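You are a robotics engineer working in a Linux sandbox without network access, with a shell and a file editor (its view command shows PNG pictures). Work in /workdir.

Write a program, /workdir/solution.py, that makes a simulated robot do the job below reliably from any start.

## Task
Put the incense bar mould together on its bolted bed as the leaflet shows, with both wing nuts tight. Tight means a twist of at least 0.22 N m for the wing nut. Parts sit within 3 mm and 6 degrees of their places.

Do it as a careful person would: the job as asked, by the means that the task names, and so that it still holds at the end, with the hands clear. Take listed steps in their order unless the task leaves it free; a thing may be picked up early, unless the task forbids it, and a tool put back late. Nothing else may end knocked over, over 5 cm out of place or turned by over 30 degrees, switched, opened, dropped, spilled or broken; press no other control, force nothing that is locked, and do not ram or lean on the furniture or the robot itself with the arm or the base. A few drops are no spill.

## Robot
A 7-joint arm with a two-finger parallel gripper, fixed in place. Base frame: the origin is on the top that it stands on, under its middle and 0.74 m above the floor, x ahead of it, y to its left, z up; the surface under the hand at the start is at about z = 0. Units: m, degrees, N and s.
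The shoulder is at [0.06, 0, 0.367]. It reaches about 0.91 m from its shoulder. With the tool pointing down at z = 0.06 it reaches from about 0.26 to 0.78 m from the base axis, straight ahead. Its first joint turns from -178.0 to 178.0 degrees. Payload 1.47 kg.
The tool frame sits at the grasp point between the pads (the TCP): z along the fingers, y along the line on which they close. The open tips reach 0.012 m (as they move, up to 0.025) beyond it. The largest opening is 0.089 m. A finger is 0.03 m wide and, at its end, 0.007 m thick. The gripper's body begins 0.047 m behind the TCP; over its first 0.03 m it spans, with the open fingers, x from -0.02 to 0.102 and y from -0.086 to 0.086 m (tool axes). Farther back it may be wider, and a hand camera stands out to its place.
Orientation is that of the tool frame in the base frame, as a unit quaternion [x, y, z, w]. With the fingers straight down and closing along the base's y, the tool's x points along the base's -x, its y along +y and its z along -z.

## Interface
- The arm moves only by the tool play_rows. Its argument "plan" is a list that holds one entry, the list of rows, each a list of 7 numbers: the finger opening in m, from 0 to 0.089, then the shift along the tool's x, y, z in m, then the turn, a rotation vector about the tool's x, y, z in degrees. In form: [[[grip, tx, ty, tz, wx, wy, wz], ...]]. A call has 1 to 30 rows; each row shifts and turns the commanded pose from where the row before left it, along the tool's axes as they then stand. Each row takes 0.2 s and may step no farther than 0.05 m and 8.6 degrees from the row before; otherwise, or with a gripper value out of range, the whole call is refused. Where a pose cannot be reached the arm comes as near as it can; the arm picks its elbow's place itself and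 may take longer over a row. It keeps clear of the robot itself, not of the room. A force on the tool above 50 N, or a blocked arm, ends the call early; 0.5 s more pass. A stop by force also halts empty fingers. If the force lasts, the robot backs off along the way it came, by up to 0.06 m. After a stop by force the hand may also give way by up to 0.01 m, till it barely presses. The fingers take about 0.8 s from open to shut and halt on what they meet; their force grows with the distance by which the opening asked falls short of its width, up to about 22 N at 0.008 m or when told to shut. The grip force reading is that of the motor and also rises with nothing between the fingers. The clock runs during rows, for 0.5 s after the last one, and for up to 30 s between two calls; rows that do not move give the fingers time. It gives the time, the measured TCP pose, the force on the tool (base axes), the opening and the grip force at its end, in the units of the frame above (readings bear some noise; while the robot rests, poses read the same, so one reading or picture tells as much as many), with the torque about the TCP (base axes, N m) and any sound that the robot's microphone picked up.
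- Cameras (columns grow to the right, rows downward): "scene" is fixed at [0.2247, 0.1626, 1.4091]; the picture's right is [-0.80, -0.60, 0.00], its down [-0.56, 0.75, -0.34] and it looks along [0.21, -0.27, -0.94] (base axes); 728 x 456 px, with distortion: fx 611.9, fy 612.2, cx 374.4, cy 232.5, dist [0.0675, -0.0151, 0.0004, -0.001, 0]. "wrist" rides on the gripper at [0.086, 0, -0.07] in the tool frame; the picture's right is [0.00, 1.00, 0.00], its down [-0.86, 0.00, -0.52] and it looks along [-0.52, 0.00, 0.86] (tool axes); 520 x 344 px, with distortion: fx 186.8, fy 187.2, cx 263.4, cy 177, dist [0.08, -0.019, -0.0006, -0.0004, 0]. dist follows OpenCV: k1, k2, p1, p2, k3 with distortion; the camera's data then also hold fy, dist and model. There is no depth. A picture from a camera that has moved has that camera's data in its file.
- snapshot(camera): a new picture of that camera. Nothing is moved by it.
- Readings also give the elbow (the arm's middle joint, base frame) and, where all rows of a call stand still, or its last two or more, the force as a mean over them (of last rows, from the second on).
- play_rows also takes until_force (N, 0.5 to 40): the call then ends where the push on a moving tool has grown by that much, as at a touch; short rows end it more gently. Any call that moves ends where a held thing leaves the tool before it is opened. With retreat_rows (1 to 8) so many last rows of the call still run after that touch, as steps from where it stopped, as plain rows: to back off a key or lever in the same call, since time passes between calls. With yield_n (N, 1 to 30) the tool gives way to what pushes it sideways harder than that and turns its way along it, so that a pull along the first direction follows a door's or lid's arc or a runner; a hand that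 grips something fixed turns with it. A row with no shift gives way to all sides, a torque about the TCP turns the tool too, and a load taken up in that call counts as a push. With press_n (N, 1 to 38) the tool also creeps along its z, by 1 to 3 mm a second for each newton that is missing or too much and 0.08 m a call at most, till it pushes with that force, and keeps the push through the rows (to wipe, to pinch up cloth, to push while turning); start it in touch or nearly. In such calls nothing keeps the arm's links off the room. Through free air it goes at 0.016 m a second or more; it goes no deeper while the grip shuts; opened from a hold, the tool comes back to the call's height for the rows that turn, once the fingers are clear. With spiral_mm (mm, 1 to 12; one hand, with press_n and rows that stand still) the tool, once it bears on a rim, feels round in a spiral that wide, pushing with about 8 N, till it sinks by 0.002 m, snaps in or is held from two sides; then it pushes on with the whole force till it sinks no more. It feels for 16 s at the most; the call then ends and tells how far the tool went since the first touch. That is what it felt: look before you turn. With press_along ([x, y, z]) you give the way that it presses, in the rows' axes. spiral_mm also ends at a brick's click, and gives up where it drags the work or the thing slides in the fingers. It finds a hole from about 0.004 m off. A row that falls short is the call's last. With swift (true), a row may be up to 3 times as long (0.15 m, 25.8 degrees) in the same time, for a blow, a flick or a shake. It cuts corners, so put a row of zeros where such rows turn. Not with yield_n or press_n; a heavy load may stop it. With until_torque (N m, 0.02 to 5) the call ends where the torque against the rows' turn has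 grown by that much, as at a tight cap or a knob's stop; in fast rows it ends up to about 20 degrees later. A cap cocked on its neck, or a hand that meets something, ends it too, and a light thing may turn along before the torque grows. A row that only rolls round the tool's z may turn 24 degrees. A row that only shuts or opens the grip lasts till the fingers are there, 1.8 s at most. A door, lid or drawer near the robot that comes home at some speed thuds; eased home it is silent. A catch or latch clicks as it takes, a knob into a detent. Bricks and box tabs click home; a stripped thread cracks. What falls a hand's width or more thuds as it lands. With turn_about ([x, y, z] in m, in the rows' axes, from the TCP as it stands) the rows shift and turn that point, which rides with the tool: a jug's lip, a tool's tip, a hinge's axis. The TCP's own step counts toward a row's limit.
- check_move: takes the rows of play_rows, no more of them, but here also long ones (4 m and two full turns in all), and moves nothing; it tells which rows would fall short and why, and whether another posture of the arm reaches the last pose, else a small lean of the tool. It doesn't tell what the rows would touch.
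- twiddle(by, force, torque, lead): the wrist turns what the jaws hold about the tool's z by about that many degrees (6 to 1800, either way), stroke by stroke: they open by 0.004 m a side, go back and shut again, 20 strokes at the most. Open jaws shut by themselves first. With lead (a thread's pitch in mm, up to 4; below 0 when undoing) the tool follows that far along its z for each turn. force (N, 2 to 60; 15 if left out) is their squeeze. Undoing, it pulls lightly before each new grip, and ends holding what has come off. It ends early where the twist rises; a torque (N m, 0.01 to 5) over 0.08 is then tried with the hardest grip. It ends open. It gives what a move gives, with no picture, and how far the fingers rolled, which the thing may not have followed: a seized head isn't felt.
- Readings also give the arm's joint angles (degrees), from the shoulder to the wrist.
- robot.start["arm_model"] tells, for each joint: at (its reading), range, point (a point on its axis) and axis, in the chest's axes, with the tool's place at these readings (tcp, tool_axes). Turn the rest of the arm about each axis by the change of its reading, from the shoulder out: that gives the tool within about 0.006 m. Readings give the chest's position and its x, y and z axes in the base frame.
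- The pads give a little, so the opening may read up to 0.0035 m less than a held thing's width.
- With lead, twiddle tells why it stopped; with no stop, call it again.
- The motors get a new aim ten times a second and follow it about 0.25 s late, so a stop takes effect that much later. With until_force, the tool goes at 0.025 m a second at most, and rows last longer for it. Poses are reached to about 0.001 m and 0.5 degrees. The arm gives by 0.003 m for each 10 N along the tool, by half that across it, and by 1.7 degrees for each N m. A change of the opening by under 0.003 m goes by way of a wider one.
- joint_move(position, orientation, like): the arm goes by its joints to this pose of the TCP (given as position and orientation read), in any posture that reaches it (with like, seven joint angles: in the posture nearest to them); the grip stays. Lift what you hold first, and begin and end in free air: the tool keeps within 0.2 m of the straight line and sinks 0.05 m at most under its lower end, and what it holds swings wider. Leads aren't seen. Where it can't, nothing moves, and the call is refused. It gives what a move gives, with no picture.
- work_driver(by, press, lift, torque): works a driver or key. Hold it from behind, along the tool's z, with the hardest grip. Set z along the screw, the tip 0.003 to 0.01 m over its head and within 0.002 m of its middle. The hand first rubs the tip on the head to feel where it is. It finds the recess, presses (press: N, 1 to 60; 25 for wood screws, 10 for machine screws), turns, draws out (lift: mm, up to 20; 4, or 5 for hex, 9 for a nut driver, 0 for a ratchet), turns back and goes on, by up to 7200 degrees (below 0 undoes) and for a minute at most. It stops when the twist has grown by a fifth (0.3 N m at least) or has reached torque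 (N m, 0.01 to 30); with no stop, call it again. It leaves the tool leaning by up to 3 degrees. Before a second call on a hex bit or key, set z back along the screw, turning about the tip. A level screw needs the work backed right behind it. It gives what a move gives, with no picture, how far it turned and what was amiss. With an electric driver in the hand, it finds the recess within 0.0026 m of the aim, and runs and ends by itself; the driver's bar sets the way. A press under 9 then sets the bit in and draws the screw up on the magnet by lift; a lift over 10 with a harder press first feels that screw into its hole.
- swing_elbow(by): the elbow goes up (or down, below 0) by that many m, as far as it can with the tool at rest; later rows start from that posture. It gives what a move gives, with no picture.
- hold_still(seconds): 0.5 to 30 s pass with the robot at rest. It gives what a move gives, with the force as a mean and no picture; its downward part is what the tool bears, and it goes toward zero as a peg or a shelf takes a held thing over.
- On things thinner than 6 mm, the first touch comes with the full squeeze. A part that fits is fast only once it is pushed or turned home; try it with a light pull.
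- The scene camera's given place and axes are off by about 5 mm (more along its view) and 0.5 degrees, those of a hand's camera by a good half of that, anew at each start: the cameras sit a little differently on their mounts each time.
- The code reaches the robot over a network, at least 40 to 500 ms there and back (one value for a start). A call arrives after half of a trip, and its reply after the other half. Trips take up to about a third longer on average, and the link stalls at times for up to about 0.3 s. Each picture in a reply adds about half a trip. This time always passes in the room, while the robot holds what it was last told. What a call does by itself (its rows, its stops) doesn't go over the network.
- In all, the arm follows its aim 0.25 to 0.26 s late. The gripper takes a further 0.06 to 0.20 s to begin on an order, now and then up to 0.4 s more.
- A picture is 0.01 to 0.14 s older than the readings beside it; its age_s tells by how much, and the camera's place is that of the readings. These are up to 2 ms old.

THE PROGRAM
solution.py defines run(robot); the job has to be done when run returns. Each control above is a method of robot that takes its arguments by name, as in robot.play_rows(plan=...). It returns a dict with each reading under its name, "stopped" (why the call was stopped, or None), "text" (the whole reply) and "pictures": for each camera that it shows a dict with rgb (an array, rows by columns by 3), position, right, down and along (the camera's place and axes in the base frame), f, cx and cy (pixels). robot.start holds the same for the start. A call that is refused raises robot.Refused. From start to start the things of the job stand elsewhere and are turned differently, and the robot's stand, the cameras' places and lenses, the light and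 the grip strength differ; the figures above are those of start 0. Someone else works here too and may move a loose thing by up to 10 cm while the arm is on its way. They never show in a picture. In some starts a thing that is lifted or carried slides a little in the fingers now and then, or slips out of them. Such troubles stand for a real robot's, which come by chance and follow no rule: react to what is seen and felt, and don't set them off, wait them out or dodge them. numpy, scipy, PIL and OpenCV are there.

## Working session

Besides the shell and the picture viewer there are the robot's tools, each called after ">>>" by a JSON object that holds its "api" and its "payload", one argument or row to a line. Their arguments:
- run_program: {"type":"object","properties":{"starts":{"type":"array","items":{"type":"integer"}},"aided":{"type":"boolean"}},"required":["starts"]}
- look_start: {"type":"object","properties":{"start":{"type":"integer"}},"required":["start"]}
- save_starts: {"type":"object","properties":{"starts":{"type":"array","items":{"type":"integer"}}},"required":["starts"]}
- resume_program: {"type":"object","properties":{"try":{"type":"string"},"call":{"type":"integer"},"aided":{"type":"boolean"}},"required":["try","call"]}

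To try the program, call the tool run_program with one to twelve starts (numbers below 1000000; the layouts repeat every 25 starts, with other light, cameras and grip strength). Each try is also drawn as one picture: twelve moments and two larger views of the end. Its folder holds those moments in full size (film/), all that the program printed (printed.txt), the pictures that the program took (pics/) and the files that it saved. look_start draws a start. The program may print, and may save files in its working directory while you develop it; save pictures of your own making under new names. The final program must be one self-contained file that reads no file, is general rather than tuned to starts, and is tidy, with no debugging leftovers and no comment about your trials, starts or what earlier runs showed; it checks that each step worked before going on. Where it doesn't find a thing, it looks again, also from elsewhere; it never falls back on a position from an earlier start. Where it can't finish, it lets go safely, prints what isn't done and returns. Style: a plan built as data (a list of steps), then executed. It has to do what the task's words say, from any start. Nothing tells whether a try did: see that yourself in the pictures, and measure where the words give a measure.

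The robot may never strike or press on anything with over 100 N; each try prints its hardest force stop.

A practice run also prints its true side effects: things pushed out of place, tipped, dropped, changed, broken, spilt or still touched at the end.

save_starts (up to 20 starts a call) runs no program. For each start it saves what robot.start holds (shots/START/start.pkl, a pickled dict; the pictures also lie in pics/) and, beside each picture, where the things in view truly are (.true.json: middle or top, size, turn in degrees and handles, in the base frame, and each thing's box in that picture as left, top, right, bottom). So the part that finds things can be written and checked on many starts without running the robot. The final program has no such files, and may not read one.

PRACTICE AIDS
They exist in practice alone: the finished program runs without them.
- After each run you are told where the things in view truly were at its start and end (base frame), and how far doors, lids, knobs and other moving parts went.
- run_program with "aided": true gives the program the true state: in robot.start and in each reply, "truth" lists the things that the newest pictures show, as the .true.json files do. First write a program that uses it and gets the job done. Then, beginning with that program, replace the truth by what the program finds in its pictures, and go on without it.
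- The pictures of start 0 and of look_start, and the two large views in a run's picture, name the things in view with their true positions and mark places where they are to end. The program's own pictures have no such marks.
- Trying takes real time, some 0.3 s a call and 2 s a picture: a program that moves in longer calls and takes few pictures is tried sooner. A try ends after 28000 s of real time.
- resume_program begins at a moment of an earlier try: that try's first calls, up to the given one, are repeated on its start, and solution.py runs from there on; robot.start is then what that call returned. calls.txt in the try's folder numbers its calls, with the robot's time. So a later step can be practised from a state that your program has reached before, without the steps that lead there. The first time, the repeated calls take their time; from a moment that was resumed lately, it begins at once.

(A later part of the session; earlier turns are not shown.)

```bash
cd /workdir; cat src/c_view.py src/d_fit.py src/e_bed.py src/e_locate.py
```

```text
# ---------------------------------------------------------------- pictures

MOUNT = np.array([[0.0, -0.8563, -0.5165, 0.08625],
                  [1.0, 0.0, 0.0, 0.0],
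                  [0.0, -0.5165, 0.8563, -0.06995],
                  [0.0, 0.0, 0.0, 1.0]])


class Lens:
    """What the wrist camera's pictures share: the error of its mount and its colour cast."""

    def __init__(self):
        self.error = np.eye(4)
        self.gain = np.ones(3, np.float32)


class View:
    """A wrist picture with the poses of the camera and of the hand."""

    def __init__(self, picture, lens, opening):
        self.lens, self.opening = lens, opening
        self.raw = np.asarray(picture["rgb"], np.float32)
        self.size = np.array(self.raw.shape[1::-1])
        self.focus = np.array([picture["f"], picture.get("fy", picture["f"])])
        self.centre = np.array([picture["cx"], picture["cy"]])
        self.dist = np.array(picture.get("dist", np.zeros(5)), float)
        axes = np.column_stack([picture[k] for k in ("right", "down", "along")])
        self.given = np.eye(4)
        self.given[:3, :3] = Rotation.from_matrix(axes).as_matrix()
        self.given[:3, 3] = picture["position"]
        self.hand = self.given @ inv(MOUNT)

    @property
    def camera(self):
        return self.given @ self.lens.error

    @property
    def rgb(self):
        return self.raw * self.lens.gain

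    def project(self, points):
        """Pixels of base-frame points; far off the picture for points out of the lens's field."""
        camera = self.camera
        q = (np.asarray(points) - camera[:3, 3]) @ camera[:3, :3]
        depth = np.maximum(q[..., 2], 1e-4)
        x, y = q[..., 0] / depth, q[..., 1] / depth
        r = x * x + y * y
        k1, k2, p1, p2, k3 = self.dist
        gain = 1 + r * (k1 + r * (k2 + r * k3))
        uv = np.stack([x * gain + 2 * p1 * x * y + p2 * (r + 2 * x * x),
                       y * gain + 2 * p2 * x * y + p1 * (r + 2 * y * y)], -1)
        return np.where((r < 3.2)[..., None], uv * self.focus + self.centre, -1000.0)

    def rays(self, pixels):
        """The directions of these pixels, in the camera's axes."""
        K = np.array([[self.focus[0], 0, self.centre[0]], [0, self.focus[1], self.centre[1]], [0, 0, 1]])
        flat = cv2.undistortPoints(np.asarray(pixels, float).reshape(-1, 1, 2), K, self.dist)
        return np.c_[flat.reshape(-1, 2), np.ones(len(flat))]

    def on_plane(self, pixels, z):
        """Where the rays of these pixels meet the level plane at height z."""
        camera = self.camera
        rays = self.rays(pixels) @ camera[:3, :3].T
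        return camera[:3, 3] + rays * ((z - camera[2, 3]) / np.minimum(rays[:, 2], -1e-3))[:, None]

    def hidden(self, points):
        """Which of these points the fingers or the gripper's body hide."""
        to_hand = inv(self.hand)
        hand = hand_solids(self.opening + 3.5 * MM)[:11]
        hand[:10] += np.array([[-1.5], [1.5]]) * MM
        return blocked(hand, apply(to_hand, self.camera[:3, 3]), apply(to_hand, points))

    def in_frame(self, pixels, margin):
        return np.all((pixels > margin) & (pixels < self.size - 1 - margin), axis=-1)


def sample(image, pixels):
    """The image's values at these pixels, which may be an array of any shape."""
    pixels = np.asarray(pixels, np.float32)
    grid = np.resize(pixels, (pixels.size // 512 + 1, 256, 2))
    values = cv2.remap(image.astype(np.float32, copy=False), grid, None, cv2.INTER_LINEAR,
                       borderMode=cv2.BORDER_REPLICATE)
    return np.resize(values, pixels.shape[:-1] + image.shape[2:])


def peaks(image, size, floor):
    """Pixels (column, row) of the local maxima above floor, the highest first."""
    top = (image >= cv2.dilate(image, np.ones((size, size), np.uint8))) & (image > floor)
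    rows, columns = np.nonzero(top)
    order = np.argsort(-image[rows, columns])
    return np.c_[columns, rows][order]


def vertex(before, at, after):
    """Offset of a parabola's top from the middle one of three samples."""
    return np.clip(0.5 * (before - after) / np.minimum(before - 2 * at + after, -1e-9), -1, 1)


# ---------------------------------------------------------------- fitting shapes to pictures

ON_TABLE = np.array([10 * MM, 10 * MM, 0.05 * MM, 1e-4, 1e-4, 0.2])
IN_HAND = np.array([1.8 * MM, 0.7 * MM, 2.0 * MM, 0.005, 0.017, 0.008])
IN_SEAT = np.array([3 * MM, 3 * MM, 2 * MM, 0.03, 0.03, 0.03])
ANYHOW = np.array([5 * MM, 5 * MM, 5 * MM, 0.15, 0.1, 0.1])


@dataclass
class Fit:
    pose: np.ndarray
    match: float        # share of the edges in view that show where they should
    seen: float         # share of the edges that were in view
    stray: float = 0    # how far the pose is from the first guess, in spreads


def likeness(colours, paint, slack=1.0):
    """1 for this paint, or a brighter or purer shade of it; towards 0 for darker shades and other hues."""
    paint = np.asarray(paint)
    light, full = colours.sum(axis=-1, keepdims=True) + 1, paint.sum(axis=-1, keepdims=True) + 1
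    hue, tint = colours / light - 1 / 3, paint / full - 1 / 3
    purity = (hue * tint).sum(axis=-1, keepdims=True) / ((tint * tint).sum(axis=-1, keepdims=True) + 1e-9)
    darker = np.minimum(np.log(light / full), 0)[..., 0] / 0.3
    stray = np.linalg.norm(hue - np.clip(purity, 1, 1.5) * tint, axis=-1) / 0.055
    return 1 / (1 + (darker ** 2 + stray ** 2) / slack ** 2)


def colours_at(view, pixels):
    return sample(view.raw, pixels) * view.lens.gain


def lit(shape, T):
    """Which rim points belong to faces that look up."""
    return T[..., 2, :3] @ shape.normals.T > 0.6


def in_sight(view, shape, T, screens=()):
    """Which lit rim points the picture shows; screens are (pose, boxes) of things that may hide them."""
    points = apply(T, shape.rim)
    facing = ((apply(inv(T), view.camera[:3, 3]) - shape.rim) * shape.normals).sum(axis=1) > 0
    shown = lit(shape, T) & facing & view.in_frame(view.project(points), 3) & ~view.hidden(points)
    for place, solids in [(T, shape.solids + np.array([[0.3], [-0.3]]) * MM), *screens]:
        shown &= ~blocked(solids, apply(inv(place), view.camera[:3, 3]), apply(inv(place), points))
    return shown


def rim_pixels(view, shape, T, shown):
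    """Pixels of these rim points, and the unit vectors that point from them into the face."""
    points = apply(T, shape.rim[shown])
    pixels = view.project(points)
    along = view.project(points + 0.2 * MM * shape.tangents[shown] @ T[:3, :3].T) - pixels
    along /= np.linalg.norm(along, axis=1, keepdims=True) + 1e-9
    return pixels, np.c_[along[:, 1], -along[:, 0]]


def find_edges(view, shape, T, shown, reach):
    """For each rim point: the nearby edge pixel with the part's paint inside, its normal, and its clearness."""
    pixels, normals = rim_pixels(view, shape, T, shown)
    steps = np.arange(-reach - 2, reach + 2.01, 0.5)
    colours = colours_at(view, pixels[:, None] + normals[:, None] * steps[:, None])
    inside, outside = colours[:, 5:-1], colours[:, 1:-5]
    slack = np.interp(distance(T, view.camera), [0.15, 0.33], [2.4, 1.4])   # near the hand, parts lie in its shadow
    slope = np.linalg.norm(colours[:, 3:-1] - colours[:, 1:-3], axis=2)
    crest = (slope[:, 1:-1] >= slope[:, :-2]) & (slope[:, 1:-1] > slope[:, 2:])
    merit = crest * likeness(inside, shape.paint, slack) ** 2 * (1 - likeness(outside, inside))
    best = (merit * np.exp(-0.3 * (steps[3:-3] / reach) ** 2)).argmax(axis=1)
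    each = np.arange(len(pixels))
    offset = steps[3:-3][best] + 0.5 * vertex(*(slope[each, best + k] for k in range(3)))
    return pixels + normals * offset[:, None], normals, np.clip(merit[each, best] / 0.12, 0, 1)


def fit(shape, T, views, spread=ON_TABLE, reach=4.0, screens=(), pivot=np.zeros(3), start=np.zeros(6)):
    """Refines the pose T; spread is how far each of its six freedoms may be off, in its own axes at the pivot.

    A seventh freedom is by how many pixels blur makes the whole outline swell or shrink.
    """
    v, match, seen = np.r_[start / spread, 0], 0.0, 0.0
    spread, there, back = np.r_[spread, 0.4], T @ pose(pivot), pose(-pivot)
    for reach in (reach, max(reach / 2, 1.5), 1.5, 1.5):
        P = there @ motion(v * spread) @ back
        sights = [(view, in_sight(view, shape, P, screens)) for view in views]
        sights = [(view, shown) for view, shown in sights if shown.sum() >= 8]
        if not sights:
            return Fit(T, 0.0, 0.0)
        edges, normals, clear = map(np.concatenate, zip(*(find_edges(view, shape, P, shown, reach)
                                                         for view, shown in sights)))

        def gaps(v):
            points = apply(there @ motion(v * spread) @ back, shape.rim)
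            pixels = np.vstack([view.project(points[shown]) for view, shown in sights])
            return ((pixels - edges) * normals).sum(axis=1) - v[6] * spread[6]

        for _ in range(3):
            gap = gaps(v)
            slopes = np.column_stack([(gaps(v + 1e-3 * e) - gap) / 1e-3 for e in np.eye(7)])
            weight = clear / (1 + (gap / (0.35 * reach)) ** 2)
            v -= np.linalg.solve(slopes.T * weight @ slopes + np.eye(7), slopes.T * weight @ gap + v)
        share = np.concatenate([shape.weight[shown] for _, shown in sights])
        match = np.average(clear * (abs(gaps(v)) < 0.9), weights=share)
        seen = np.average(np.any([shown for _, shown in sights], axis=0), weights=shape.weight * lit(shape, P))
    return Fit(there @ motion(v * spread) @ back, match, seen, np.linalg.norm(v[:6]))


def best_of(shape, poses, view, screens=()):
    """Of these poses, the one whose rim has most of the part's paint inside and least outside."""
    poses = np.array(poses)
    shown = in_sight(view, shape, poses[0], screens)
    if not shown.any():
        return poses[0]
    step = 1.3 * distance(poses[0], view.camera) / view.focus[0] * shape.inward[shown]
    turns, shifts = poses[:, :3, :3].transpose(0, 2, 1), poses[:, None, :3, 3]
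    inside, outside = (likeness(colours_at(view, view.project(points @ turns + shifts)), shape.paint)
                       for points in (shape.rim[shown] + step, shape.rim[shown] - step))
    return poses[((inside - outside) @ shape.weight[shown]).argmax()]


def along(T, reach, pitch):
    """T, and poses beside it along its x."""
    return [T] + [T @ pose((x, 0, 0)) for x in np.arange(-reach, reach + 1e-6, pitch)]


def fit_held(shape, T, view):
    """Fits a part that was gripped at the pose T, and may since have sunk or swung between the pads."""
    pads = apply(inv(T) @ view.hand, (0, 0, 18 * MM))
    spread = IN_HAND * [1, 1, 1, 1, 1 + min(abs(pads[0]), 0.03) / 0.015, 1]
    fits = [fit(shape, T, [view], spread, 4, pivot=pads, start=(0, 0, sunk * MM, 0, np.radians(swung), 0))
            for sunk in (0, -4) for swung in (0, 3.5, -3.5, 7, -7, 11, -11)]
    return max(fits, key=lambda found: found.match - 0.02 * found.stray)


def spots_on_level(shape, view, level, count):
    """The likeliest places for this shape standing at this height, from a plan view of the picture."""
    pitch = max(2 * MM, shape.size[0] / 90)
    upper = lit(shape, pose())
    heights, counts = np.unique(shape.rim[upper, 2], return_counts=True)
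    main = upper & (abs(shape.rim[:, 2] - heights[counts.argmax()]) < 4 * MM)
    middle = view.on_plane([[view.centre[0], 0.42 * view.size[1]]], level + heights[counts.argmax()])[0]
    axis = np.arange(-0.9 * view.camera[2, 3] - shape.size[0] / 4, 0.9 * view.camera[2, 3] + shape.size[0] / 4, pitch)
    grid = middle + np.stack([*np.meshgrid(axis, axis), np.zeros((len(axis),) * 2)], -1)
    pixels = view.project(grid)
    plan = (likeness(colours_at(view, pixels), shape.paint) * view.in_frame(pixels, 0)).astype(np.float32)
    radius = int(np.linalg.norm(shape.rim[main, :2], axis=1).max() / pitch) + 3
    top, turn = np.zeros_like(plan), np.zeros_like(plan)
    for yaw in np.arange(0, shape.period, min(12.0, np.degrees(1.8 / radius))):
        stencil = np.zeros((2 * radius + 1,) * 2, np.float32)
        for side in (1, -1):
            cells = apply(pose(yaw=yaw), shape.rim[main] / pitch + side * 1.1 * shape.inward[main]) + radius
            np.add.at(stencil, tuple(np.round(cells[:, 1::-1]).astype(int).T), side / main.sum())
        score = cv2.filter2D(plan, -1, stencil, borderType=cv2.BORDER_CONSTANT)
        turn[score > top] = yaw
        top = np.maximum(top, score)
    for _ in range(count):
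        row, column = np.unravel_index(top.argmax(), top.shape)
        if top[row, column] < 0.12:
            return
        spot = pose((*grid[row, column, :2], level), turn[row, column])
        top[(abs(apply(inv(spot), grid)[..., :2]) < shape.size[:2] / 2 + 6 * MM).all(axis=-1)] = 0
        yield spot


def detect(shape, view, count):
    """Fits of this shape wherever the picture seems to show one."""
    fits = []
    for level in shape.levels:
        for T in spots_on_level(shape, view, level * MM, count):
            T = best_of(shape, [T @ pose(yaw=yaw) for yaw in range(0, shape.period, 12)], view)
            found = fit(shape, T, [view], reach=3)
            if found.match > 0.5:
                fits.append(fit(shape, best_of(shape, along(found.pose, 0.03, 1.5 * MM), view), [view], reach=2))
    return fits


# ---------------------------------------------------------------- finding the bed

def spot_image(view, radius):
    """How much brighter than its surroundings a white spot of this radius (px) is."""
    white = view.rgb.min(axis=2)
    around = cv2.GaussianBlur(white, (0, 0), 1.6 * radius)
    return (cv2.GaussianBlur(white, (0, 0), 0.7 * radius) - around) / (around + 10)


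def spot_bed(view):
    """The bare bed's rough pose, from its four white bolt heads on plain grey, or None."""
    spots = spot_image(view, max(1.5, BOLT_RADIUS * view.focus[0] / view.camera[2, 3]))
    white = cv2.GaussianBlur(view.rgb.min(axis=2), (0, 0), 0.8) + 5
    plate = np.array([(x, y, 12) for x in range(-80, 81, 8) for y in range(-64, 65, 8)]) * MM
    rings = BOLTS[:, None] + circle(0, 0, 12, 0) * MM
    places = view.on_plane(peaks(spots, 5, 0.03)[:500], BOLTS[0, 2])
    apart = np.linalg.norm(places[:, None] - places[None], axis=2)
    best, best_score = None, 1.12
    for i, j in zip(*np.nonzero(np.triu(abs(apart - 2 * np.hypot(*BOLTS[0, :2])) < 7 * MM))):
        across = places[j] - places[i]
        for side in (1, -1):
            yaw = np.arctan2(across[1], across[0]) + side * np.arctan2(BOLTS[0, 1], BOLTS[0, 0])
            bed = pose((places[i] + places[j]) * [0.5, 0.5, 0], np.degrees(yaw))
            heads = view.project(apply(bed, BOLTS))
            if view.in_frame(heads, 4).all() and sample(spots, heads).min() > 0.02:
                around = np.percentile(sample(white, view.project(apply(bed, rings))), 85, axis=1)
                score = (sample(white, heads) / around).min()
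                dark, light = np.percentile(sample(white, view.project(apply(bed, plate))), [12, 88])
                if score > best_score and light < 1.7 * dark:
                    best, best_score = bed, score
    if best is not None and best[:2, 0] @ (best[:2, 3] - SHOULDER[:2]) < 0:
        best = best @ pose(yaw=180)
    return best


def find_spot(view, point, radius, reach):
    """The pixel of the white spot within reach (px) of where this point should show, or None."""
    pixel = view.project(point)
    if not view.in_frame(pixel, reach + 2) or view.hidden(point[None])[0]:
        return None
    size = max(1.0, radius * view.focus[0] / np.linalg.norm(point - view.camera[:3, 3]))
    corner = np.round(pixel).astype(int) - reach
    window = spot_image(view, size)[corner[1]:corner[1] + 2 * reach + 1, corner[0]:corner[0] + 2 * reach + 1]
    row, column = np.unravel_index(window.argmax(), window.shape)
    if min(row, column) == 0 or max(row, column) == 2 * reach or window[row, column] < 0.025:
        return None
    return corner + [column + vertex(*window[row, column - 1:column + 2]),
                     row + vertex(*window[row - 1:row + 2, column])]


def calibrate(views, bed, lens):
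    """Fits the bed's pose and the camera mount's error together; gives the pose and the misfit (px)."""
    bolts = [(point, BOLT_RADIUS, 0.4) for point in BOLTS]
    pins = [(point, 1.5 * MM, 1.0) for point in PIN_TIPS]
    spread = np.r_[[3 * MM] * 3, [0.006] * 3, 0.02, 0.02, 0.7 * MM, 0.1]
    guess = np.zeros(10)

    def placed(v):
        lens.error = motion(v[:6])
        return bed @ pose(v[6:9], np.degrees(v[9]))

    for marks, reach in ((bolts, 11), (bolts + pins, 4), (bolts + pins, 3)):
        T = placed(guess)
        seen = [(view, point, weight, find_spot(view, apply(T, point), radius, reach))
                for view in views for point, radius, weight in marks]
        seen = [entry for entry in seen if entry[3] is not None]
        if len(seen) < 2 * len(views):
            return bed, np.inf

        def misfit(v):
            T = placed(v)
            gaps = [weight * (view.project(apply(T, point)) - pixel) for view, point, weight, pixel in seen]
            return np.r_[np.concatenate(gaps), 0.15 * v / spread]

        result = least_squares(misfit, guess, loss="soft_l1", f_scale=0.15, x_scale=spread)
        guess = result.x
    return placed(guess), np.percentile(abs(result.fun[:-10]), 75)


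# ---------------------------------------------------------------- finding parts that lie anyhow

SECTORS = 16


def loose_edges(view, shape, known):
    """The picture's edges that have this shape's paint on one side and belong to none of the known parts.

    Gives, for each direction of that side, how far each pixel of an ideal lens is from such an edge.
    """
    rgb = cv2.GaussianBlur(view.rgb, (0, 0), 0.6)
    rows, columns = np.nonzero(cv2.Canny(np.clip(rgb, 0, 255).astype(np.uint8), 20, 30, L2gradient=True))
    slopes = cv2.Sobel(rgb, -1, 1, 0) + 1j * cv2.Sobel(rgb, -1, 0, 1)
    angles = np.angle((slopes[rows, columns] ** 2).sum(axis=1)) / 2
    angles, pixels = np.r_[angles, angles + np.pi], np.tile(np.c_[columns, rows], (2, 1))
    normals = np.c_[np.cos(angles), np.sin(angles)]
    inside, outside = (colours_at(view, pixels + side * normals) for side in (1.1, -1.1))
    keep = likeness(inside, shape.paint, 1.5) ** 2 * (1 - likeness(outside, inside)) > 0.07
    for part in known:
        rim, inward = rim_pixels(view, part.shape, part.pose, in_sight(view, part.shape, part.pose))
        keep &= cKDTree(np.c_[rim, 2 * inward]).query(np.c_[pixels, 2 * normals], distance_upper_bound=2.2)[0] > 2.2
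    ideal = np.clip(np.round(view.rays(pixels[keep])[:, :2] * view.focus + view.centre), 0, view.size - 1).astype(int)
    maps = np.ones((SECTORS, *view.size[::-1]), np.uint8)
    for sector, image in enumerate(maps):
        facing = abs(wrap(np.degrees(angles[keep]) - 360 * sector / SECTORS)) < 22
        image[ideal[facing, 1], ideal[facing, 0]] = 0
    return np.array([cv2.distanceTransform(image, cv2.DIST_L2, 3) for image in maps])


def outline_scores(shape, turns, middles, views, maps, tolerance):
    """How well the upper face of each pose lies on those edges; tolerance is in pixels."""
    face = (turns[:, 2] @ shape.sides.T).argmax(axis=1)
    outlines = (shape.outlines[face] @ turns.transpose(0, 2, 1).astype(np.float32)).reshape(len(face), 2, -1, 3)
    outlines[:, 0] += middles[:, None]
    score = 0
    for view, distances in zip(views, maps):
        camera = view.camera.astype(np.float32)
        x, y, z = ((outlines[:, 0] - camera[:3, 3]).reshape(-1, 3) @ camera[:3, :3]).T
        dx, dy, dz = (outlines[:, 1].reshape(-1, 3) @ camera[:3, :3]).T
        sector = np.round(np.arctan2(x * dz - z * dx, z * dy - y * dz) * (SECTORS / 2 / np.pi)).astype(int) % SECTORS
        column, row = (np.clip(q / z * f + c + 0.5, 0, end - 1).astype(int)
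                       for q, f, c, end in zip((x, y), view.focus, view.centre, view.size))
        score += np.maximum(1 - (distances[sector, row, column] / tolerance) ** 2, 0).reshape(len(face), -1).mean(axis=1)
    return score / len(views) * (np.einsum("ij,ij->i", turns[:, 2], shape.sides[face]) > 0.6)


def likely_poses(shape, views, known, expected, rng):
    """Scatters poses round the expected one, and lets the best of them climb onto the pictures' edges."""
    maps = [loose_edges(view, shape, known) for view in views]
    count = 60000
    scatter = rng.choice([0.15, 0.5, 1.0], (count, 1))
    angles = rng.normal(size=(count, 3)) * scatter * [150, 20, 25] + [yaw_of(expected), 0, 0]
    angles[:, 2] += rng.choice([0, 0, 90, -90, 180 * (not shape.reversible)], count)
    turns = Rotation.from_euler("ZYX", angles, degrees=True).as_matrix()
    middles = np.c_[expected[:2, 3] + rng.normal(size=(count, 2)) * scatter * 0.08, rng.uniform(0, 0.075, count)]
    pixel = np.mean([distance(view.camera, expected) / view.focus[0] for view in views])
    lever = np.hypot(shape.size[[1, 0, 0]], shape.size[[2, 2, 1]]) / 2
    for tolerance, keep, trials, rounds in ((7, 2000, 8, 3), (4.5, 500, 12, 5), (3, 120, 25, 8), (2, 40, 40, 8)):
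        scores = outline_scores(shape, turns, middles, views, maps, tolerance)
        order = np.argsort(-scores)
        bins = np.round(np.c_[middles / (8 * MM), turns[:, :, 0] * 8, turns[:, :, 2] * 3][order])
        order = order[np.sort(np.unique(bins, axis=0, return_index=True)[1])]
        face = (turns[order, 2] @ shape.sides.T).argmax(axis=1)
        best = np.concatenate([order[face == k][:keep // len(shape.sides)] for k in range(len(shape.sides))])
        turns, middles, scores = turns[best], middles[best], scores[best]
        for _ in range(rounds):
            size = (len(best), trials, 6)
            steps = rng.normal(size=size) * tolerance * pixel * rng.choice([0, 0.25, 0.6, 1.5], size)
            steps[..., 0] *= rng.choice([1, shape.size[0] / 0.04], size[:2])
            moved = middles[:, None] + steps[..., :3] @ turns.transpose(0, 2, 1)
            turned = turns[:, None] @ Rotation.from_rotvec(steps[..., 3:].reshape(-1, 3) / lever).as_matrix().reshape(*size[:2], 3, 3)
            tried = outline_scores(shape, turned.reshape(-1, 3, 3), moved.reshape(-1, 3), views, maps, tolerance).reshape(size[:2])
            better = np.nonzero(tried.max(axis=1) > scores)[0]
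            pick = better, tried[better].argmax(axis=1)
            turns[better], middles[better], scores[better] = turned[pick], moved[pick], tried[pick]
    for k in np.argsort(-scores)[:24]:
        T = pose(middles[k])
        T[:3, :3] = turns[k]
        yield T @ pose(-shape.middle)


def plainest(shape, T):
    """Of the poses that look like T, the one that is most upright. A wall's top edge alone does not show its lean."""
    top = pose((0, 0, shape.size[2]))
    if shape.reversible and T[2, 2] < 0:
        T = T @ top @ pose(roll=180)
    if shape is WALL and abs(T[2, 1]) < 0.6:
        T = T @ top @ pose(roll=-np.degrees(np.arctan2(T[2, 1], T[2, 2]))) @ inv(top)
    return T


def absurdity(shape, T, things):
    """0 for a pose that rests on something; more, the deeper it is sunk in things or the higher it floats."""
    points = apply(T, shape.skin)
    depth = np.min([points[:, 2]] + [depth_in(solids, apply(inv(place), points)) for place, solids, _ in things], axis=0)
    return max(np.mean(depth < -2.5 * MM) - 0.08, 0) + np.clip((depth.min() - 4 * MM) / 0.05, 0, 0.3)
```

```bash
cd /workdir; cat dev/hooks.py dev/force.py dev/tail1.py dev/dv.py dev/ed.py dev/kin.py
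```

```text
import pickle,time as _t,traceback,os,sys
LOG=open('log.txt','w',buffering=1); VIEWS=[]; NCALL=[0]; TRUTH=[None]; LOCS=[]
np.set_printoptions(precision=1,suppress=True,linewidth=200)
def say(*a): print(*a,file=LOG)
_print=print
def print(*a,**k):
    _print(*a,**k)
    if 'file' not in k: _print('PRINT #%d'%NCALL[0],*a,file=LOG)
def fm(T): 
    v=as_motion(T); return '%s %s'%(np.round(v[:3]*1000,1),np.round(np.degrees(v[3:]),1))
class Spy:
    def __init__(s,r): s.r=r; s.start=r.start; s.Refused=r.Refused
    def __getattr__(s,n):
        def f(**k):
            o=getattr(s.r,n)(**k); NCALL[0]+=1
            if 'truth' in o: TRUTH[0]=o['truth']
            if 'position' in o:
                snd=[l for l in o['text'].split('\n') if l.split(':')[0] not in ('time_s','position','orientation','ft_force','ft_torque','width','finger_force','joint angles','elbow','chest position','chest axes',"joints allow a turn about the tool's z of") and not l.startswith('ft_')]
                rows=np.array(k['plan'][0]) if 'plan' in k else np.zeros((1,7))
                say('  #%d t%.0f %s n%d d%s r%s'%(NCALL[0],o['time_s'],n[:4],len(rows),np.round(rows[:,1:4].sum(0)*1000,1),np.round(rows[:,4:].sum(0),1)),{a:b for a,b in k.items() if a not in('plan','position','orientation','like')} or '',
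                    'p',np.round(np.array(o['position'])*1000,1),'F',o['ft_force'],'T',o['ft_torque'],'w%.1f'%(o['width']*1000),'J',np.round(o['joint angles']).astype(int),*[l[:150] for l in snd])
            return o
        return f
_look=Arm.look
def look(s):
    v=_look(s); v.n=NCALL[0]; VIEWS.append((NCALL[0],v.raw.astype(np.uint8),v.given,v.focus,v.centre,v.dist,v.opening,TRUTH[0])); return v
Arm.look=look
FITS=[]
_fit=fit
def note(who,shape,views,T,f):
    say('  fit',who,shape.name,[v.n for v in views],'m%.2f s%.2f'%(f.match,f.seen),'moved',fm(inv(T)@f.pose))
    FITS.append((who,shape.name,[v.n for v in views],T,f.pose,f.match,f.seen))
def fit(shape,T,views,*a,**k):
    f=_fit(shape,T,views,*a,**k); who=sys._getframe(1).f_code.co_name; who=sys._getframe(2).f_code.co_name if who=='<genexpr>' else who
    if who.startswith('check_'): note(who,shape,views,T,f)
    return f
_fit_held=fit_held
def fit_held(shape,T,view):
    f=_fit_held(shape,T,view); note('check_hold',shape,[view],T,f); return f
def state(bench):
    arm=bench.arm
    return dict(bed=bench.bed,fixtures={k:v[:2] for k,v in bench.fixtures.items()},bare=bench.bare,parts=[(p.shape.name,p.pose,p.seat,p.held) for p in bench.parts],err=arm.lens.error,gain=arm.lens.gain,n=NCALL[0])
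_recover=Bench.recover
MERITS=[]
_appraise=Bench.appraise
def appraise(s,*a):
    r=_appraise(s,*a); MERITS.append(r[0]); return r
Bench.appraise=appraise
def recover(s,shape,T,*a):
    st=state(s); n=NCALL[0]; t=_t.process_time(); MERITS.clear(); r=_recover(s,shape,T,*a); p=s.parts[-1]
    LOCS.append((shape.name,T,[v[0] for v in VIEWS if v[0]>n],st,p.pose if r else None))
    say('recover',shape.name,np.round(T[:3,3]*1000),LOCS[-1][2],r,'m%.2f'%max(MERITS),'cpu %.0f'%(_t.process_time()-t),*([np.round(apply(inv(s.bed),p.pose[:3,3])*1000),'up',np.round(p.pose[2,:3],1),'snap' if not p.views else '',true_of(p)] if r else []))
    return r
Bench.recover=recover
def trace(cls,*names):
    for n in names:
        def mk(n,g):
            def f(s,*a,**k):
                say(n,*[x.name if isinstance(x,Shape) else x.shape.name for x in a if isinstance(x,(Shape,Part))]); t=_t.process_time()
                if n=='grip': H=a[0].pose@a[1].hand; say('  at',np.round(a[0].pose[:3,3]*1000),'grasp',fm(a[1].hand),'w%.0f+%.0f'%(a[1].width*1000,a[1].spare*1000),'lean %.0f'%lean_of(H),'span/roll',np.round(np.multiply(wrist_state(H),[1000,1])))
                r=g(s,*a,**k)
                if n=='choose': say('  drop',r and r[3]*1000,'cpu %.1f'%(_t.process_time()-t))
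                elif isinstance(r,(bool,np.bool_)): say('  ->',n,r)
                return r
            return f
        if hasattr(cls,n): setattr(cls,n,mk(n,getattr(cls,n)))
def dump(bench): pickle.dump((state(bench),VIEWS,FITS,LOCS),open('views.pkl','wb'))
trace(Fitter,'choose','fit_part','fit_nut','grip','insert','enter','lower','let_go','check_seat','start_nut','tighten','relay','topple','put_down','regroup','press','drag')
TN={'liner':'mould liner','wall':'mould wall'}
def true_of(part,T=None):
    T=part.pose if T is None else T
    c=apply(T,[0,0,part.shape.size[2]/2]); ts=[t for t in TRUTH[0] or [] if t['name']==TN.get(part.shape.name,part.shape.name)]
    if not ts: return ''
    t=min(ts,key=lambda t:np.linalg.norm(t['centre']-c))
    return 'TRUE-belief %s tilt %s (belief %.1f)'%(np.round(T[:3,:3].T@(t['centre']-c)*1000,1),t.get('tilt'),tilt_of(T))
def after(name):
    g=getattr(Fitter,name)
    def f(s,part,*a):
        r=g(s,part,*a); say('   ',name,true_of(part,None if part.held is None else s.arm.hand@part.held)); return r
    setattr(Fitter,name,f)
after('check_hold'); after('check_seat')
# practice only: lets go of carried parts now and then
_travel=Bench.travel; FORCED={}
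def travel(s,goal,load=None,down=True):
    arm=s.arm
    if not hasattr(s,'frng'): s.frng=np.random.default_rng(int(VIEWS[0][1].sum()))
    if load is None or sys._getframe(1).f_code.co_name not in ('insert','start_nut') or FORCED.get(load.shape.name,0)>=FMAX.get(load.shape.name,1) or s.frng.random()>FP or distance(arm.hand,goal)<.03:
        return _travel(s,goal,load,down)
    FORCED[load.shape.name]=FORCED.get(load.shape.name,0)+1
    def follow(poses,rest=0,**o):
        steps=[as_motion(inv(a)@b) for a,b in zip([arm.hand]+poses,poses)]
        n=int(s.frng.uniform(.1,1)*len(steps)); say('FORCED DROP',load.shape.name,n,len(steps))
        rows=[[0. if i<n else min(arm.opening+.008,.089),*map(float,v[:3]),*map(float,np.degrees(v[3:]))] for i,v in enumerate(steps)][:n+2]
        for k in range(0,len(rows),30): arm.read(arm.call('play_rows',plan=[rows[k:k+30]]))
        arm.grip=rows[-1][0]; arm.holding=0; arm.play([np.zeros(6)]*2)
        load.pose,load.held=arm.hand@load.held,None; s.lose(load)
        raise Setback('forced drop')
    arm.follow=follow
    try: _travel(s,goal,load,down)
    finally: del arm.follow
Bench.travel=travel
FP=.5; FMAX={'wall':2,'rammer':1}
_run=run; BENCH=[]
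_init=Bench.__init__
def init(s,*a): _init(s,*a); BENCH.append(s)
Bench.__init__=init
def run(robot):
    try: _run(Spy(robot))
    except Exception: print(traceback.format_exc())
    finally: dump(BENCH[0])
import sys,pickle,glob,json,numpy as np
sys.path.insert(0,'/workdir/dev')
import glob as _g
exec(''.join(open(f).read() for f in sorted(_g.glob('/workdir/src/[a-y]_*.py'))))
from mont import mont
np.set_printoptions(precision=4,suppress=True,linewidth=170)
def mkview(raw,given,focus,centre,dist,opening,lens):
    return View(dict(rgb=raw,f=focus[0],fy=focus[1],cx=centre[0],cy=centre[1],dist=dist,position=given[:3,3],right=given[:3,0],down=given[:3,1],along=given[:3,2]),lens,opening)
def load_survey(p):
    V,bed,err,truth=pickle.load(open(p,'rb'))[:4]; lens=Lens(); lens.error=err
    return [(v[0],mkview(*v[1:],lens)) for v in V],bed,lens,truth
def load_log(p):
    lens=Lens(); lens.error=motion(np.r_[np.array([-0.193,-1.400,-0.716])*MM,np.radians([0.347,0.051,-0.074])])
    L=pickle.load(open(p,'rb')); out=[]
    for o in L:
        if 'wrist' in o['pictures']: out.append(View(o['pictures']['wrist'],lens,o['pose']['width'] if 'pose' in o and isinstance(o['pose'],dict) else .089))
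    return out,L
def canvas(view,k=3,gam=.75):
    return cv2.resize((255*(np.clip(view.rgb,0,255)/255)**gam).astype(np.uint8),None,fx=k,fy=k,interpolation=cv2.INTER_CUBIC)
def dots(im,px,k=3,c=(255,0,0),r=1):
    for u in np.reshape(px,(-1,2)):
        if abs(u).max()<900: cv2.circle(im,tuple(np.round(((u+.5)*k-.5)*16).astype(int)),int(r*16),c,-1,cv2.LINE_AA,4)
SHN={s.name:s for s in [*STOCK,LEAFLET]}
def load_run(d):
    st,VV,FITS,*L=pickle.load(open(f'/workdir/runs/{d}/views.pkl','rb')); st['locs']=L[0] if L else []; lens=Lens(); lens.error=st['err']; lens.gain=st['gain']
    V={}
    for n,*a,truth in VV: V[n]=mkview(*a,lens); V[n].truth=truth; V[n].n=n
    return st,V,FITS
def crop(view,sh,P,size=460,tag='',screens=(),rmax=400):
    shown=in_sight(view,sh,P,screens); px=view.project(apply(P,sh.rim))
    if shown.sum()<3: c=np.array([260,172]); r=260
    else: c=(px[shown].min(0)+px[shown].max(0))/2; r=min(rmax,max(np.ptp(px[shown],axis=0).max()/2+12,25))
    k=size/2/r; M=np.array([[k,0,size/2-k*c[0]],[0,k,size/2-k*c[1]]])
    im=cv2.warpAffine((255*(np.clip(view.rgb,0,255)/255)**.8).astype(np.uint8),M,(size,size),flags=cv2.INTER_CUBIC)
    if shown.sum()>=3:
        e,n,cl=find_edges(view,sh,P,shown,1.5); ok=(cl>.5)&(abs(((e-px[shown])*n).sum(1))<.9)
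        for u,o in zip(px[shown],ok): cv2.circle(im,tuple(np.round((M@[*u,1])*16).astype(int)),14,(0,255,0) if o else (255,0,0),-1,cv2.LINE_AA,4)
    cv2.putText(im,tag,(4,16),0,.55,(255,255,0),1); return im
def show(d,ns,out='/tmp/m.png',cols=4,size=440):
    st,V,FITS=load_run(d); ims=[]
    for fn,name,vs,T,P,m,s in FITS:
        for n in vs:
            if n in ns: ims.append(crop(V[n],SHN[name],P,size,'%d %s m%.2f'%(n,fn,m)))
    mont(ims,out,cols,1)
def fm(T): 
    v=as_motion(T); return '%s %s'%(np.round(v[:3]*1000,1),np.round(np.degrees(v[3:]),1))
def sub(p,a,b):
    p='/workdir/src/'+p; s=open(p).read(); assert s.count(a)==1,(p,a[:60],s.count(a)); open(p,'w').write(s.replace(a,b))
def cut(p,a,b,new):
    p='/workdir/src/'+p; s=open(p).read(); i=s.index(a); j=s.index(b,i) if b else len(s); open(p,'w').write(s[:i]+new+s[j:])
A,B,C,D,L,F,G,H,W,Z='a_base.py b_shapes.py c_view.py d_fit.py e_locate.py f_arm.py g_bench.py h_grasp.py i_work.py z_run.txt'.split()
import numpy as np
from scipy.spatial.transform import Rotation as Rot
JP=np.array([[.06,0,.367],[.06,0,.367],[.06,0,.66],[.1125,0,.66],[.035,0,1.0025],[.035,0,1.0025],[-.041,0,1.0995]])
JA=np.array([[0,0,1.],[0,1,0],[0,0,1],[0,1,0],[0,0,1],[0,1,0],[0,0,1]])
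TP=np.array([-.041,0,1.2493]); TR=np.diag([-1.,-1,1])
LO=np.array([-175,-116,-175,-3,-175,-95,-175.]);HI=np.array([175,118,175,181,175,178,175.])
def fk(q):
    R=np.eye(3);t=np.zeros(3);P=[];A=[]
    for i in range(7):
        P.append(R@JP[i]+t);A.append(R@JA[i])
        Q=Rot.from_rotvec(np.radians(q[i])*JA[i]).as_matrix()
        t=t+R@(JP[i]-Q@JP[i]);R=R@Q
    return R@TP+t,R@TR,np.array(P),np.array(A)
def ik(p,R,q0,rest=None,it=80):
    q=np.array(q0,float)
    for k in range(it):
        pp,RR,P,A=fk(q)
        e=np.r_[p-pp,0.3*Rot.from_matrix(R@RR.T).as_rotvec()]
        J=np.vstack([np.cross(A,pp-P).T,0.3*A.T])
        Ji=J.T@np.linalg.inv(J@J.T+1e-4*np.eye(6))
        dq=Ji@e
        if k<it-15:
            n=np.zeros(7);n[2]=-np.radians(q[2]);dq+=0.3*(n-Ji@J@n)
        dq*=min(1,0.3/max(1e-9,abs(dq).max()))
        q=np.clip(q+np.degrees(dq),LO+3,HI-3)
    return q,np.linalg.norm(e)
def seed(p,R):
    az=np.degrees(np.arctan2(p[1],p[0]-.06)); yaw=np.degrees(np.arctan2(R[1,0],R[0,0]))
    return [az,20,0,110,0,50,(az-yaw+180)%360-180]
```

```bash
cd /workdir; for s in 11 8 10; do echo "=== $s"; grep -nE "PRINT|FORCED|recover|relay|topple|put_down" runs/017_start$s/log.txt | cut -c1-220; done
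```

```text
=== 11
49:PRINT #41 Done: the liner on the pins.
65:FORCED DROP end comb 9 36
68:PRINT #51 Setback: forced drop.
74:recover end comb [302.  12.  46.] [54, 56, 58] True m0.98 cpu 16 [-174.  177.   -0.] up [ 0. -0.  1.] snap TRUE-belief [0.1 0.8 0. ] tilt 0 (belief 0.0)
122:PRINT #85 Setback: the end comb is not where it was.
128:recover end comb [242.  49.  -0.] [88, 90, 92] True m1.00 cpu 10 [-190.   73.   11.] up [ 0. -1.  0.]  TRUE-belief [-1.1 -0.9  0.5] tilt 90 (belief 89.4)
131:relay
144:put_down end comb
155:recover end comb [372. 379.   3.] [108, 110, 112] True m0.99 cpu 15 [147. 224.  29.] up [ 0.  0. -1.]  TRUE-belief [-0.8  0.3 -0.4] tilt 180 (belief 177.7)
158:relay
176:put_down end comb
186:recover end comb [400. 406.  12.] [132, 134, 136] True m0.99 cpu 11 [187. 224.  11.] up [-0.  1.  0.]  TRUE-belief [-0.7  0.6  0.1] tilt 90 (belief 88.8)
189:relay
205:put_down end comb
215:recover end comb [406. 415.   3.] [154, 156, 158] True m1.00 cpu 15 [198. 225.  -0.] up [ 0. -0.  1.] snap TRUE-belief [-0.2 -0.7  0. ] tilt 0 (belief 0.0)
254:PRINT #181 Done: the end combs, teeth inwards.
272:FORCED DROP wall 17 21
275:PRINT #193 Setback: forced drop.
281:recover wall [457. 130.  59.] [196, 198, 200] True m0.84 cpu 12 [ 40. -14.  39.] up [ 0.2 -1.   0. ]  TRUE-belief [-0.1 -0.5 -0.5] tilt 90 (belief 89.2)
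284:relay
304:topple wall
310:put_down wall
321:recover wall [408. 419.   6.] [228, 230, 232] True m1.00 cpu 11 [201. 227.  -0.] up [-0. -0.  1.] snap TRUE-belief [ 0.3 -0.4  0. ] tilt 180 (belief 0.0)
340:FORCED DROP wall 3 26
343:PRINT #245 Setback: forced drop.
349:recover wall [440. 381.  40.] [248, 250, 252] True m1.00 cpu 12 [197. 201.  -0.] up [-0.  0.  1.] snap TRUE-belief [ 0.3 -0.8  0. ] tilt 180 (belief 0.0)
545:PRINT #374 Done: the walls in the slots.
562:FORCED DROP rammer 2 17
565:PRINT #385 Setback: forced drop.
571:recover rammer [529.  41.  63.] [388, 390, 392] True m0.98 cpu 15 [  19. -134.   -0.] up [ 0. -0.  1.] snap TRUE-belief [ 0.4 -1.2  0.5] tilt 0 (belief 0.0)
691:PRINT #466 Done: the rammers between the walls.
729:PRINT #488 Done: the press bar on the studs.
746:FORCED DROP wing nut 7 39
749:PRINT #499 Setback: forced drop.
755:recover wing nut [355. -55.  33.] [502, 504, 506] True m1.00 cpu 12 [-183.  -71.   -0.] up [ 0. -0.  1.] snap TRUE-belief [0.2 1.2 0.5] tilt 0 (belief 0.0)
844:PRINT #580 Setback: the hand did not get there (stopped in row 18: the arm was blocked (arm near the robot's body); the commanded pose is now the measured one).
852:PRINT #582 Setback: the hand did not get there (stopped in row 6: the arm was blocked (arm near the robot's body); the commanded pose is now the measured one).
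860:PRINT #584 Setback: the hand did not get there (stopped in row 5: the arm was blocked (arm near the robot's body); the commanded pose is now the measured one).
868:PRINT #586 Setback: the hand did not get there (stopped in row 4: the arm was blocked (arm near the robot's body); the commanded pose is now the measured one).
876:PRINT #588 Setback: the hand did not get there (stopped in row 7: the arm was blocked (arm near the robot's body); the commanded pose is now the measured one).
884:PRINT #590 Setback: the hand did not get there (stopped in row 17: the arm was blocked (arm near the robot's body); the commanded pose is now the measured one).
894:PRINT #593 Setback: the wing nut is not where it was.
900:recover wing nut [289. -13.  -0.] [596, 598, 600] True m0.79 cpu 10 [-210.   22.   12.] up [ 0.1  0.9 -0.5]  TRUE-belief [-0.8  1.  -0.1] tilt 122 (belief 121.1)
903:relay
907:PRINT #601 Setback: the hand did not get there (stopped in row 4: the arm was blocked (arm near the robot's body); the commanded pose is now the measured one).
912:relay
928:put_down wing nut
938:recover wing nut [395. 255.   9.] [620, 622, 624] True m0.99 cpu 11 [ 73. 120.   7.] up [-0.2  1.  -0.1]  TRUE-belief [-1.2  0.6  0.4] tilt 90 (belief 93.5)
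941:relay
955:put_down wing nut
965:recover wing nut [395. 254.   9.] [640, 642, 644] True m0.99 cpu 11 [ 72. 119.   7.] up [-0.2  1.  -0. ]  TRUE-belief [-1.1  0.6 -0.2] tilt 90 (belief 92.5)
968:relay
983:put_down wing nut
993:recover wing nut [396. 255.   9.] [661, 663, 665] True m0.99 cpu 12 [ 73. 120.   7.] up [ 0.3 -1.  -0. ]  TRUE-belief [ 1.1 -0.8  0.3] tilt 90 (belief 92.3)
996:relay
1010:put_down wing nut
1020:recover wing nut [396. 255.   9.] [681, 683, 685] True m0.99 cpu 12 [ 79. 119.   7.] up [ 0.3  1.  -0.1]  TRUE-belief [-0.4  1.   0.6] tilt 90 (belief 93.0)
1023:relay
1039:put_down wing nut
1049:recover wing nut [414. 273.   9.] [703, 705, 707] True m0.99 cpu 11 [ 99. 119.   7.] up [ 0.3 -1.  -0.1]  TRUE-belief [ 1.2 -0.8 -0.2] tilt 90 (belief 93.0)
1052:relay
1072:put_down wing nut
1082:recover wing nut [412. 272.   9.] [729, 731, 733] True m0.99 cpu 11 [ 97. 120.   7.] up [ 0.3 -1.  -0. ]  TRUE-belief [ 1.1 -0.2  0.6] tilt 90 (belief 92.2)
1085:relay
1097:put_down wing nut
1104:PRINT #745 Setback: the wing nut does not come to stand upright.
1110:recover wing nut [413. 271.   9.] [748, 750, 752] True m0.99 cpu 10 [ 96. 119.   8.] up [ 0.3 -1.  -0.1]  TRUE-belief [ 0.7 -0.5 -0. ] tilt 90 (belief 93.2)
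1113:relay
1129:put_down wing nut
1139:recover wing nut [412. 272.   9.] [770, 772, 774] True m1.00 cpu 12 [103. 119.   8.] up [ 0.3  1.  -0.1]  TRUE-belief [-1.   0.6  0.2] tilt 90 (belief 93.9)
1142:relay
1156:put_down wing nut
1166:recover wing nut [413. 306.   9.] [790, 792, 794] True m0.99 cpu 9 [122. 144.   7.] up [ 0.3 -1.  -0. ]  TRUE-belief [ 1.2 -0.5  0.5] tilt 90 (belief 92.0)
1169:relay
1185:put_down wing nut
1195:recover wing nut [413. 306.   9.] [812, 814, 816] True m0.99 cpu 11 [123. 144.   7.] up [ 0.3 -1.  -0. ]  TRUE-belief [ 0.7 -0.6 -0.1] tilt 90 (belief 92.4)
1198:relay
1214:put_down wing nut
1224:recover wing nut [414. 306.   9.] [834, 836, 838] True m0.99 cpu 12 [122. 144.   7.] up [ 0.3 -1.  -0. ]  TRUE-belief [ 0.2 -0.7 -0.1] tilt 90 (belief 92.6)
1227:relay
1241:put_down wing nut
1251:recover wing nut [413. 307.   9.] [854, 856, 858] True m0.99 cpu 11 [122. 144.   8.] up [ 0.2 -1.  -0.1]  TRUE-belief [ 0.5 -0.4 -0.1] tilt 90 (belief 93.3)
1254:relay
1272:put_down wing nut
1282:recover wing nut [412. 308.   9.] [878, 880, 882] True m0.99 cpu 9 [122. 145.   7.] up [ 0.3 -1.  -0. ]  TRUE-belief [ 0.5 -0.6  0.5] tilt 90 (belief 91.2)
1285:relay
1298:put_down wing nut
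1305:PRINT #895 Setback: the wing nut does not come to stand upright.
1311:recover wing nut [413. 306.   9.] [898, 900, 902] True m0.99 cpu 7 [122. 144.   7.] up [ 0.3 -1.  -0. ]  TRUE-belief [ 0.3 -0.3  0.3] tilt 90 (belief 91.1)
1314:relay
1328:put_down wing nut
1338:recover wing nut [412. 309.  10.] [918, 920, 922] True m0.99 cpu 10 [123. 146.   7.] up [ 0.3 -1.  -0. ]  TRUE-belief [ 0.2 -0.5  0.2] tilt 90 (belief 92.2)
1341:relay
1355:put_down wing nut
1365:recover wing nut [414. 305.   9.] [938, 940, 942] True m0.99 cpu 8 [122. 143.   7.] up [-0.3  1.  -0. ]  TRUE-belief [-0.9  0.4 -0.1] tilt 90 (belief 91.9)
1368:relay
1383:put_down wing nut
1393:recover wing nut [413. 308.   9.] [959, 961, 963] True m0.99 cpu 9 [123. 145.   7.] up [ 0.3 -1.   0. ]  TRUE-belief [ 0.7 -0.5  0.6] tilt 90 (belief 89.8)
1396:relay
1410:put_down wing nut
1420:recover wing nut [413. 307.   9.] [979, 981, 983] True m0.99 cpu 8 [123. 144.   7.] up [-0.3  1.  -0. ]  TRUE-belief [-1.1  0.6  0.1] tilt 90 (belief 92.5)
1423:relay
1440:put_down wing nut
1450:recover wing nut [413. 306.   9.] [1002, 1004, 1006] True m1.00 cpu 8 [123. 144.   7.] up [ 0.3 -1.  -0. ]  TRUE-belief [ 0.7 -0.5 -0.4] tilt 90 (belief 92.2)
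1453:relay
1469:put_down wing nut
1479:recover wing nut [412. 307.   9.] [1024, 1026, 1028] True m0.99 cpu 8 [122. 146.   7.] up [ 0.2 -1.  -0. ]  TRUE-belief [ 0.4 -0.6 -0.2] tilt 90 (belief 90.3)
1482:relay
1496:put_down wing nut
1503:PRINT #1042 Setback: the wing nut does not come to stand upright.
1504:PRINT #1042 Stopped, since there were too many setbacks. Not done: the wing nuts, tight.
=== 8
26:FORCED DROP liner 16 29
29:PRINT #28 Setback: forced drop.
35:recover liner [ 280. -274.   98.] [31, 33, 35] True m1.00 cpu 12 [-142.   -6.   32.] up [ 0.2 -0.   1. ]  TRUE-belief [ 0.5 -0.7  1.4] tilt 11 (belief 10.8)
77:PRINT #61 Done: the liner on the pins.
136:FORCED DROP end comb 11 23
139:PRINT #99 Setback: forced drop.
145:recover end comb [ 407. -220.  109.] [102, 104, 106] True m1.00 cpu 13 [105. 116.  29.] up [ 0.  0. -1.]  TRUE-belief [ 0.3 -0.7 -1.3] tilt 180 (belief 178.7)
148:relay
168:put_down end comb
178:recover end comb [425. -73.  12.] [128, 130, 132] True m0.98 cpu 12 [ 41. 196.  11.] up [-0.  1. -0.]  TRUE-belief [ 0.8  1.5 -0.2] tilt 90 (belief 91.8)
181:relay
185:PRINT #133 Setback: the hand did not get there (out of reach).
190:relay
195:PRINT #136 Setback: the hand did not get there (out of reach).
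200:relay
220:put_down end comb
230:recover end comb [388. -70.   1.] [159, 161, 163] True m1.00 cpu 14 [  4. 199.   0.] up [-0.  0.  1.] snap TRUE-belief [0.1 0.1 0. ] tilt 0 (belief 0.0)
272:PRINT #189 Done: the end combs, teeth inwards.
289:FORCED DROP wall 12 19
292:PRINT #200 Setback: forced drop.
298:recover wall [ 461. -288.   58.] [203, 205, 207] True m0.96 cpu 11 [101. -21.  48.] up [ 0. -0.  1.]  TRUE-belief [-0.1  0.5  0.7] tilt 0 (belief 0.1)
457:FORCED DROP wall 11 19
460:PRINT #310 Setback: forced drop.
466:recover wall [ 479. -245.   57.] [313, 315, 317] True m1.00 cpu 11 [100.  24.  48.] up [0. 0. 1.]  TRUE-belief [0.5 0.1 0.8] tilt 0 (belief 0.1)
510:PRINT #345 Done: the walls in the slots.
526:FORCED DROP rammer 11 20
529:PRINT #355 Setback: forced drop.
535:recover rammer [ 488. -290.   58.] [358, 360, 362] True m0.86 cpu 15 [161. -22.  31.] up [-0.3 -0.   1. ]  TRUE-belief [-0.3 -0.9  0.3] tilt 17 (belief 16.7)
586:PRINT #393 Setback: the hand did not get there (out of reach).
636:PRINT #422 Setback: the hand did not get there (out of reach).
645:PRINT #425 Setback: the hand did not get there (out of reach).
654:PRINT #428 Setback: the hand did not get there (out of reach).
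697:PRINT #454 Done: the rammers between the walls.
733:PRINT #474 Done: the press bar on the studs.
750:FORCED DROP wing nut 12 26
753:PRINT #485 Setback: forced drop.
760:recover wing nut [ 320. -276.   57.] [488, 491, 493] True m0.98 cpu 10 [-78. -10.  48.] up [0. 0. 1.]  TRUE-belief [0.  0.4 1.2] tilt 0 (belief 0.4)
763:relay
778:put_down wing nut
788:recover wing nut [ 385. -121.    0.] [510, 512, 514] True m1.00 cpu 11 [  0. 148.   0.] up [ 0. -0.  1.] snap TRUE-belief [ 0.5 -0.   0.5] tilt 0 (belief 0.0)
868:PRINT #579 Setback: the hand did not get there (stopped in row 10: the arm was blocked (arm near the robot's body); the commanded pose is now the measured one).
882:PRINT #585 Setback: the hand met something.
972:PRINT #663 Done: the wing nuts, tight.
=== 10
27:FORCED DROP liner 27 29
30:PRINT #29 Setback: forced drop.
36:recover liner [427.  46.  57.] [32, 34, 36] True m1.00 cpu 12 [-0. -0. 11.] up [-0. -0.  1.] snap TRUE-belief [ 0.4 -0.6  0. ] tilt 0 (belief 0.0)
37:PRINT #36 Done: the liner on the pins.
115:PRINT #83 Done: the end combs, teeth inwards.
171:FORCED DROP wall 12 23
174:PRINT #118 Setback: forced drop.
180:recover wall [498. 155.  58.] [121, 123, 125] True m0.99 cpu 14 [156.  49.   9.] up [-0.  0.  1.]  TRUE-belief [ 0.2 -5.8  0.8] tilt 20 (belief 2.0)
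195:FORCED DROP wall 10 15
198:PRINT #134 Setback: forced drop.
204:recover wall [455.  82.  60.] [137, 139, 141] True m0.91 cpu 14 [44.  1. 40.] up [ 0.2 -1.   0. ]  TRUE-belief [ 0.5 -0.4 -0.5] tilt 90 (belief 89.6)
207:relay
221:PRINT #150 Setback: the fingers met something beside the wall.
226:relay
232:PRINT #153 Setback: the wall is not where it was.
238:recover wall [435.  98.  41.] [156, 158, 160] True m0.93 cpu 11 [35. 43. 39.] up [0.2 1.  0. ]  TRUE-belief [-0.3  0.3  0.7] tilt 92 (belief 88.4)
241:relay
254:put_down wall
264:recover wall [379. 266.   2.] [175, 177, 179] True m1.00 cpu 10 [121. 190.   2.] up [-0.  1.  0.]  TRUE-belief [-0.6 -0.5  0.3] tilt 90 (belief 89.7)
267:relay
281:topple wall
286:put_down wall
296:recover wall [374. 277.   3.] [199, 201, 203] True m1.00 cpu 14 [125. 201.  -1.] up [-0.  0.  1.] snap TRUE-belief [-0.9  0.5 -0. ] tilt 180 (belief 0.0)
416:PRINT #277 Done: the walls in the slots.
472:FORCED DROP rammer 10 21
475:PRINT #312 Setback: forced drop.
481:recover rammer [512. 150.  59.] [315, 317, 319] True m0.98 cpu 13 [190.   1.  35.] up [-0.2  1.  -0.1]  TRUE-belief [-0.1  0.5  0.1] tilt 95 (belief 94.5)
484:relay
500:put_down rammer
511:recover rammer [375. 313.   0.] [338, 340, 342] True m0.99 cpu 15 [152. 225.  -1.] up [-0. -0.  1.] snap TRUE-belief [-0.7 -0.6  0.5] tilt 0 (belief 0.0)
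592:PRINT #392 Done: the rammers between the walls.
607:FORCED DROP press bar 9 25
610:PRINT #401 Setback: forced drop.
616:recover press bar [240. -37. 121.] [404, 406, 408] True m1.00 cpu 11 [-211.   91.   -1.] up [-0.  0.  1.] snap TRUE-belief [-0.1  0.1  0. ] tilt 0 (belief 0.0)
655:PRINT #431 Done: the press bar on the studs.
675:PRINT #443 Setback: the robot refused a move (row 2 steps farther than a row can; nothing moved).
681:recover wing nut [388.  86.  88.] [446, 448, 450] True m0.96 cpu 9 [ 0. 56. 95.] up [-0.  0.  1.]  TRUE-belief [0.8 0.1 0.1] tilt 0 (belief 1.2)
747:relay
762:put_down wing nut
772:recover wing nut [358. 187.  -0.] [523, 525, 527] True m0.99 cpu 12 [ 51. 148.  -1.] up [ 0. -0.  1.] snap TRUE-belief [0.5 0.7 0.5] tilt 0 (belief 0.0)
849:PRINT #593 Done: the wing nuts, tight.
```

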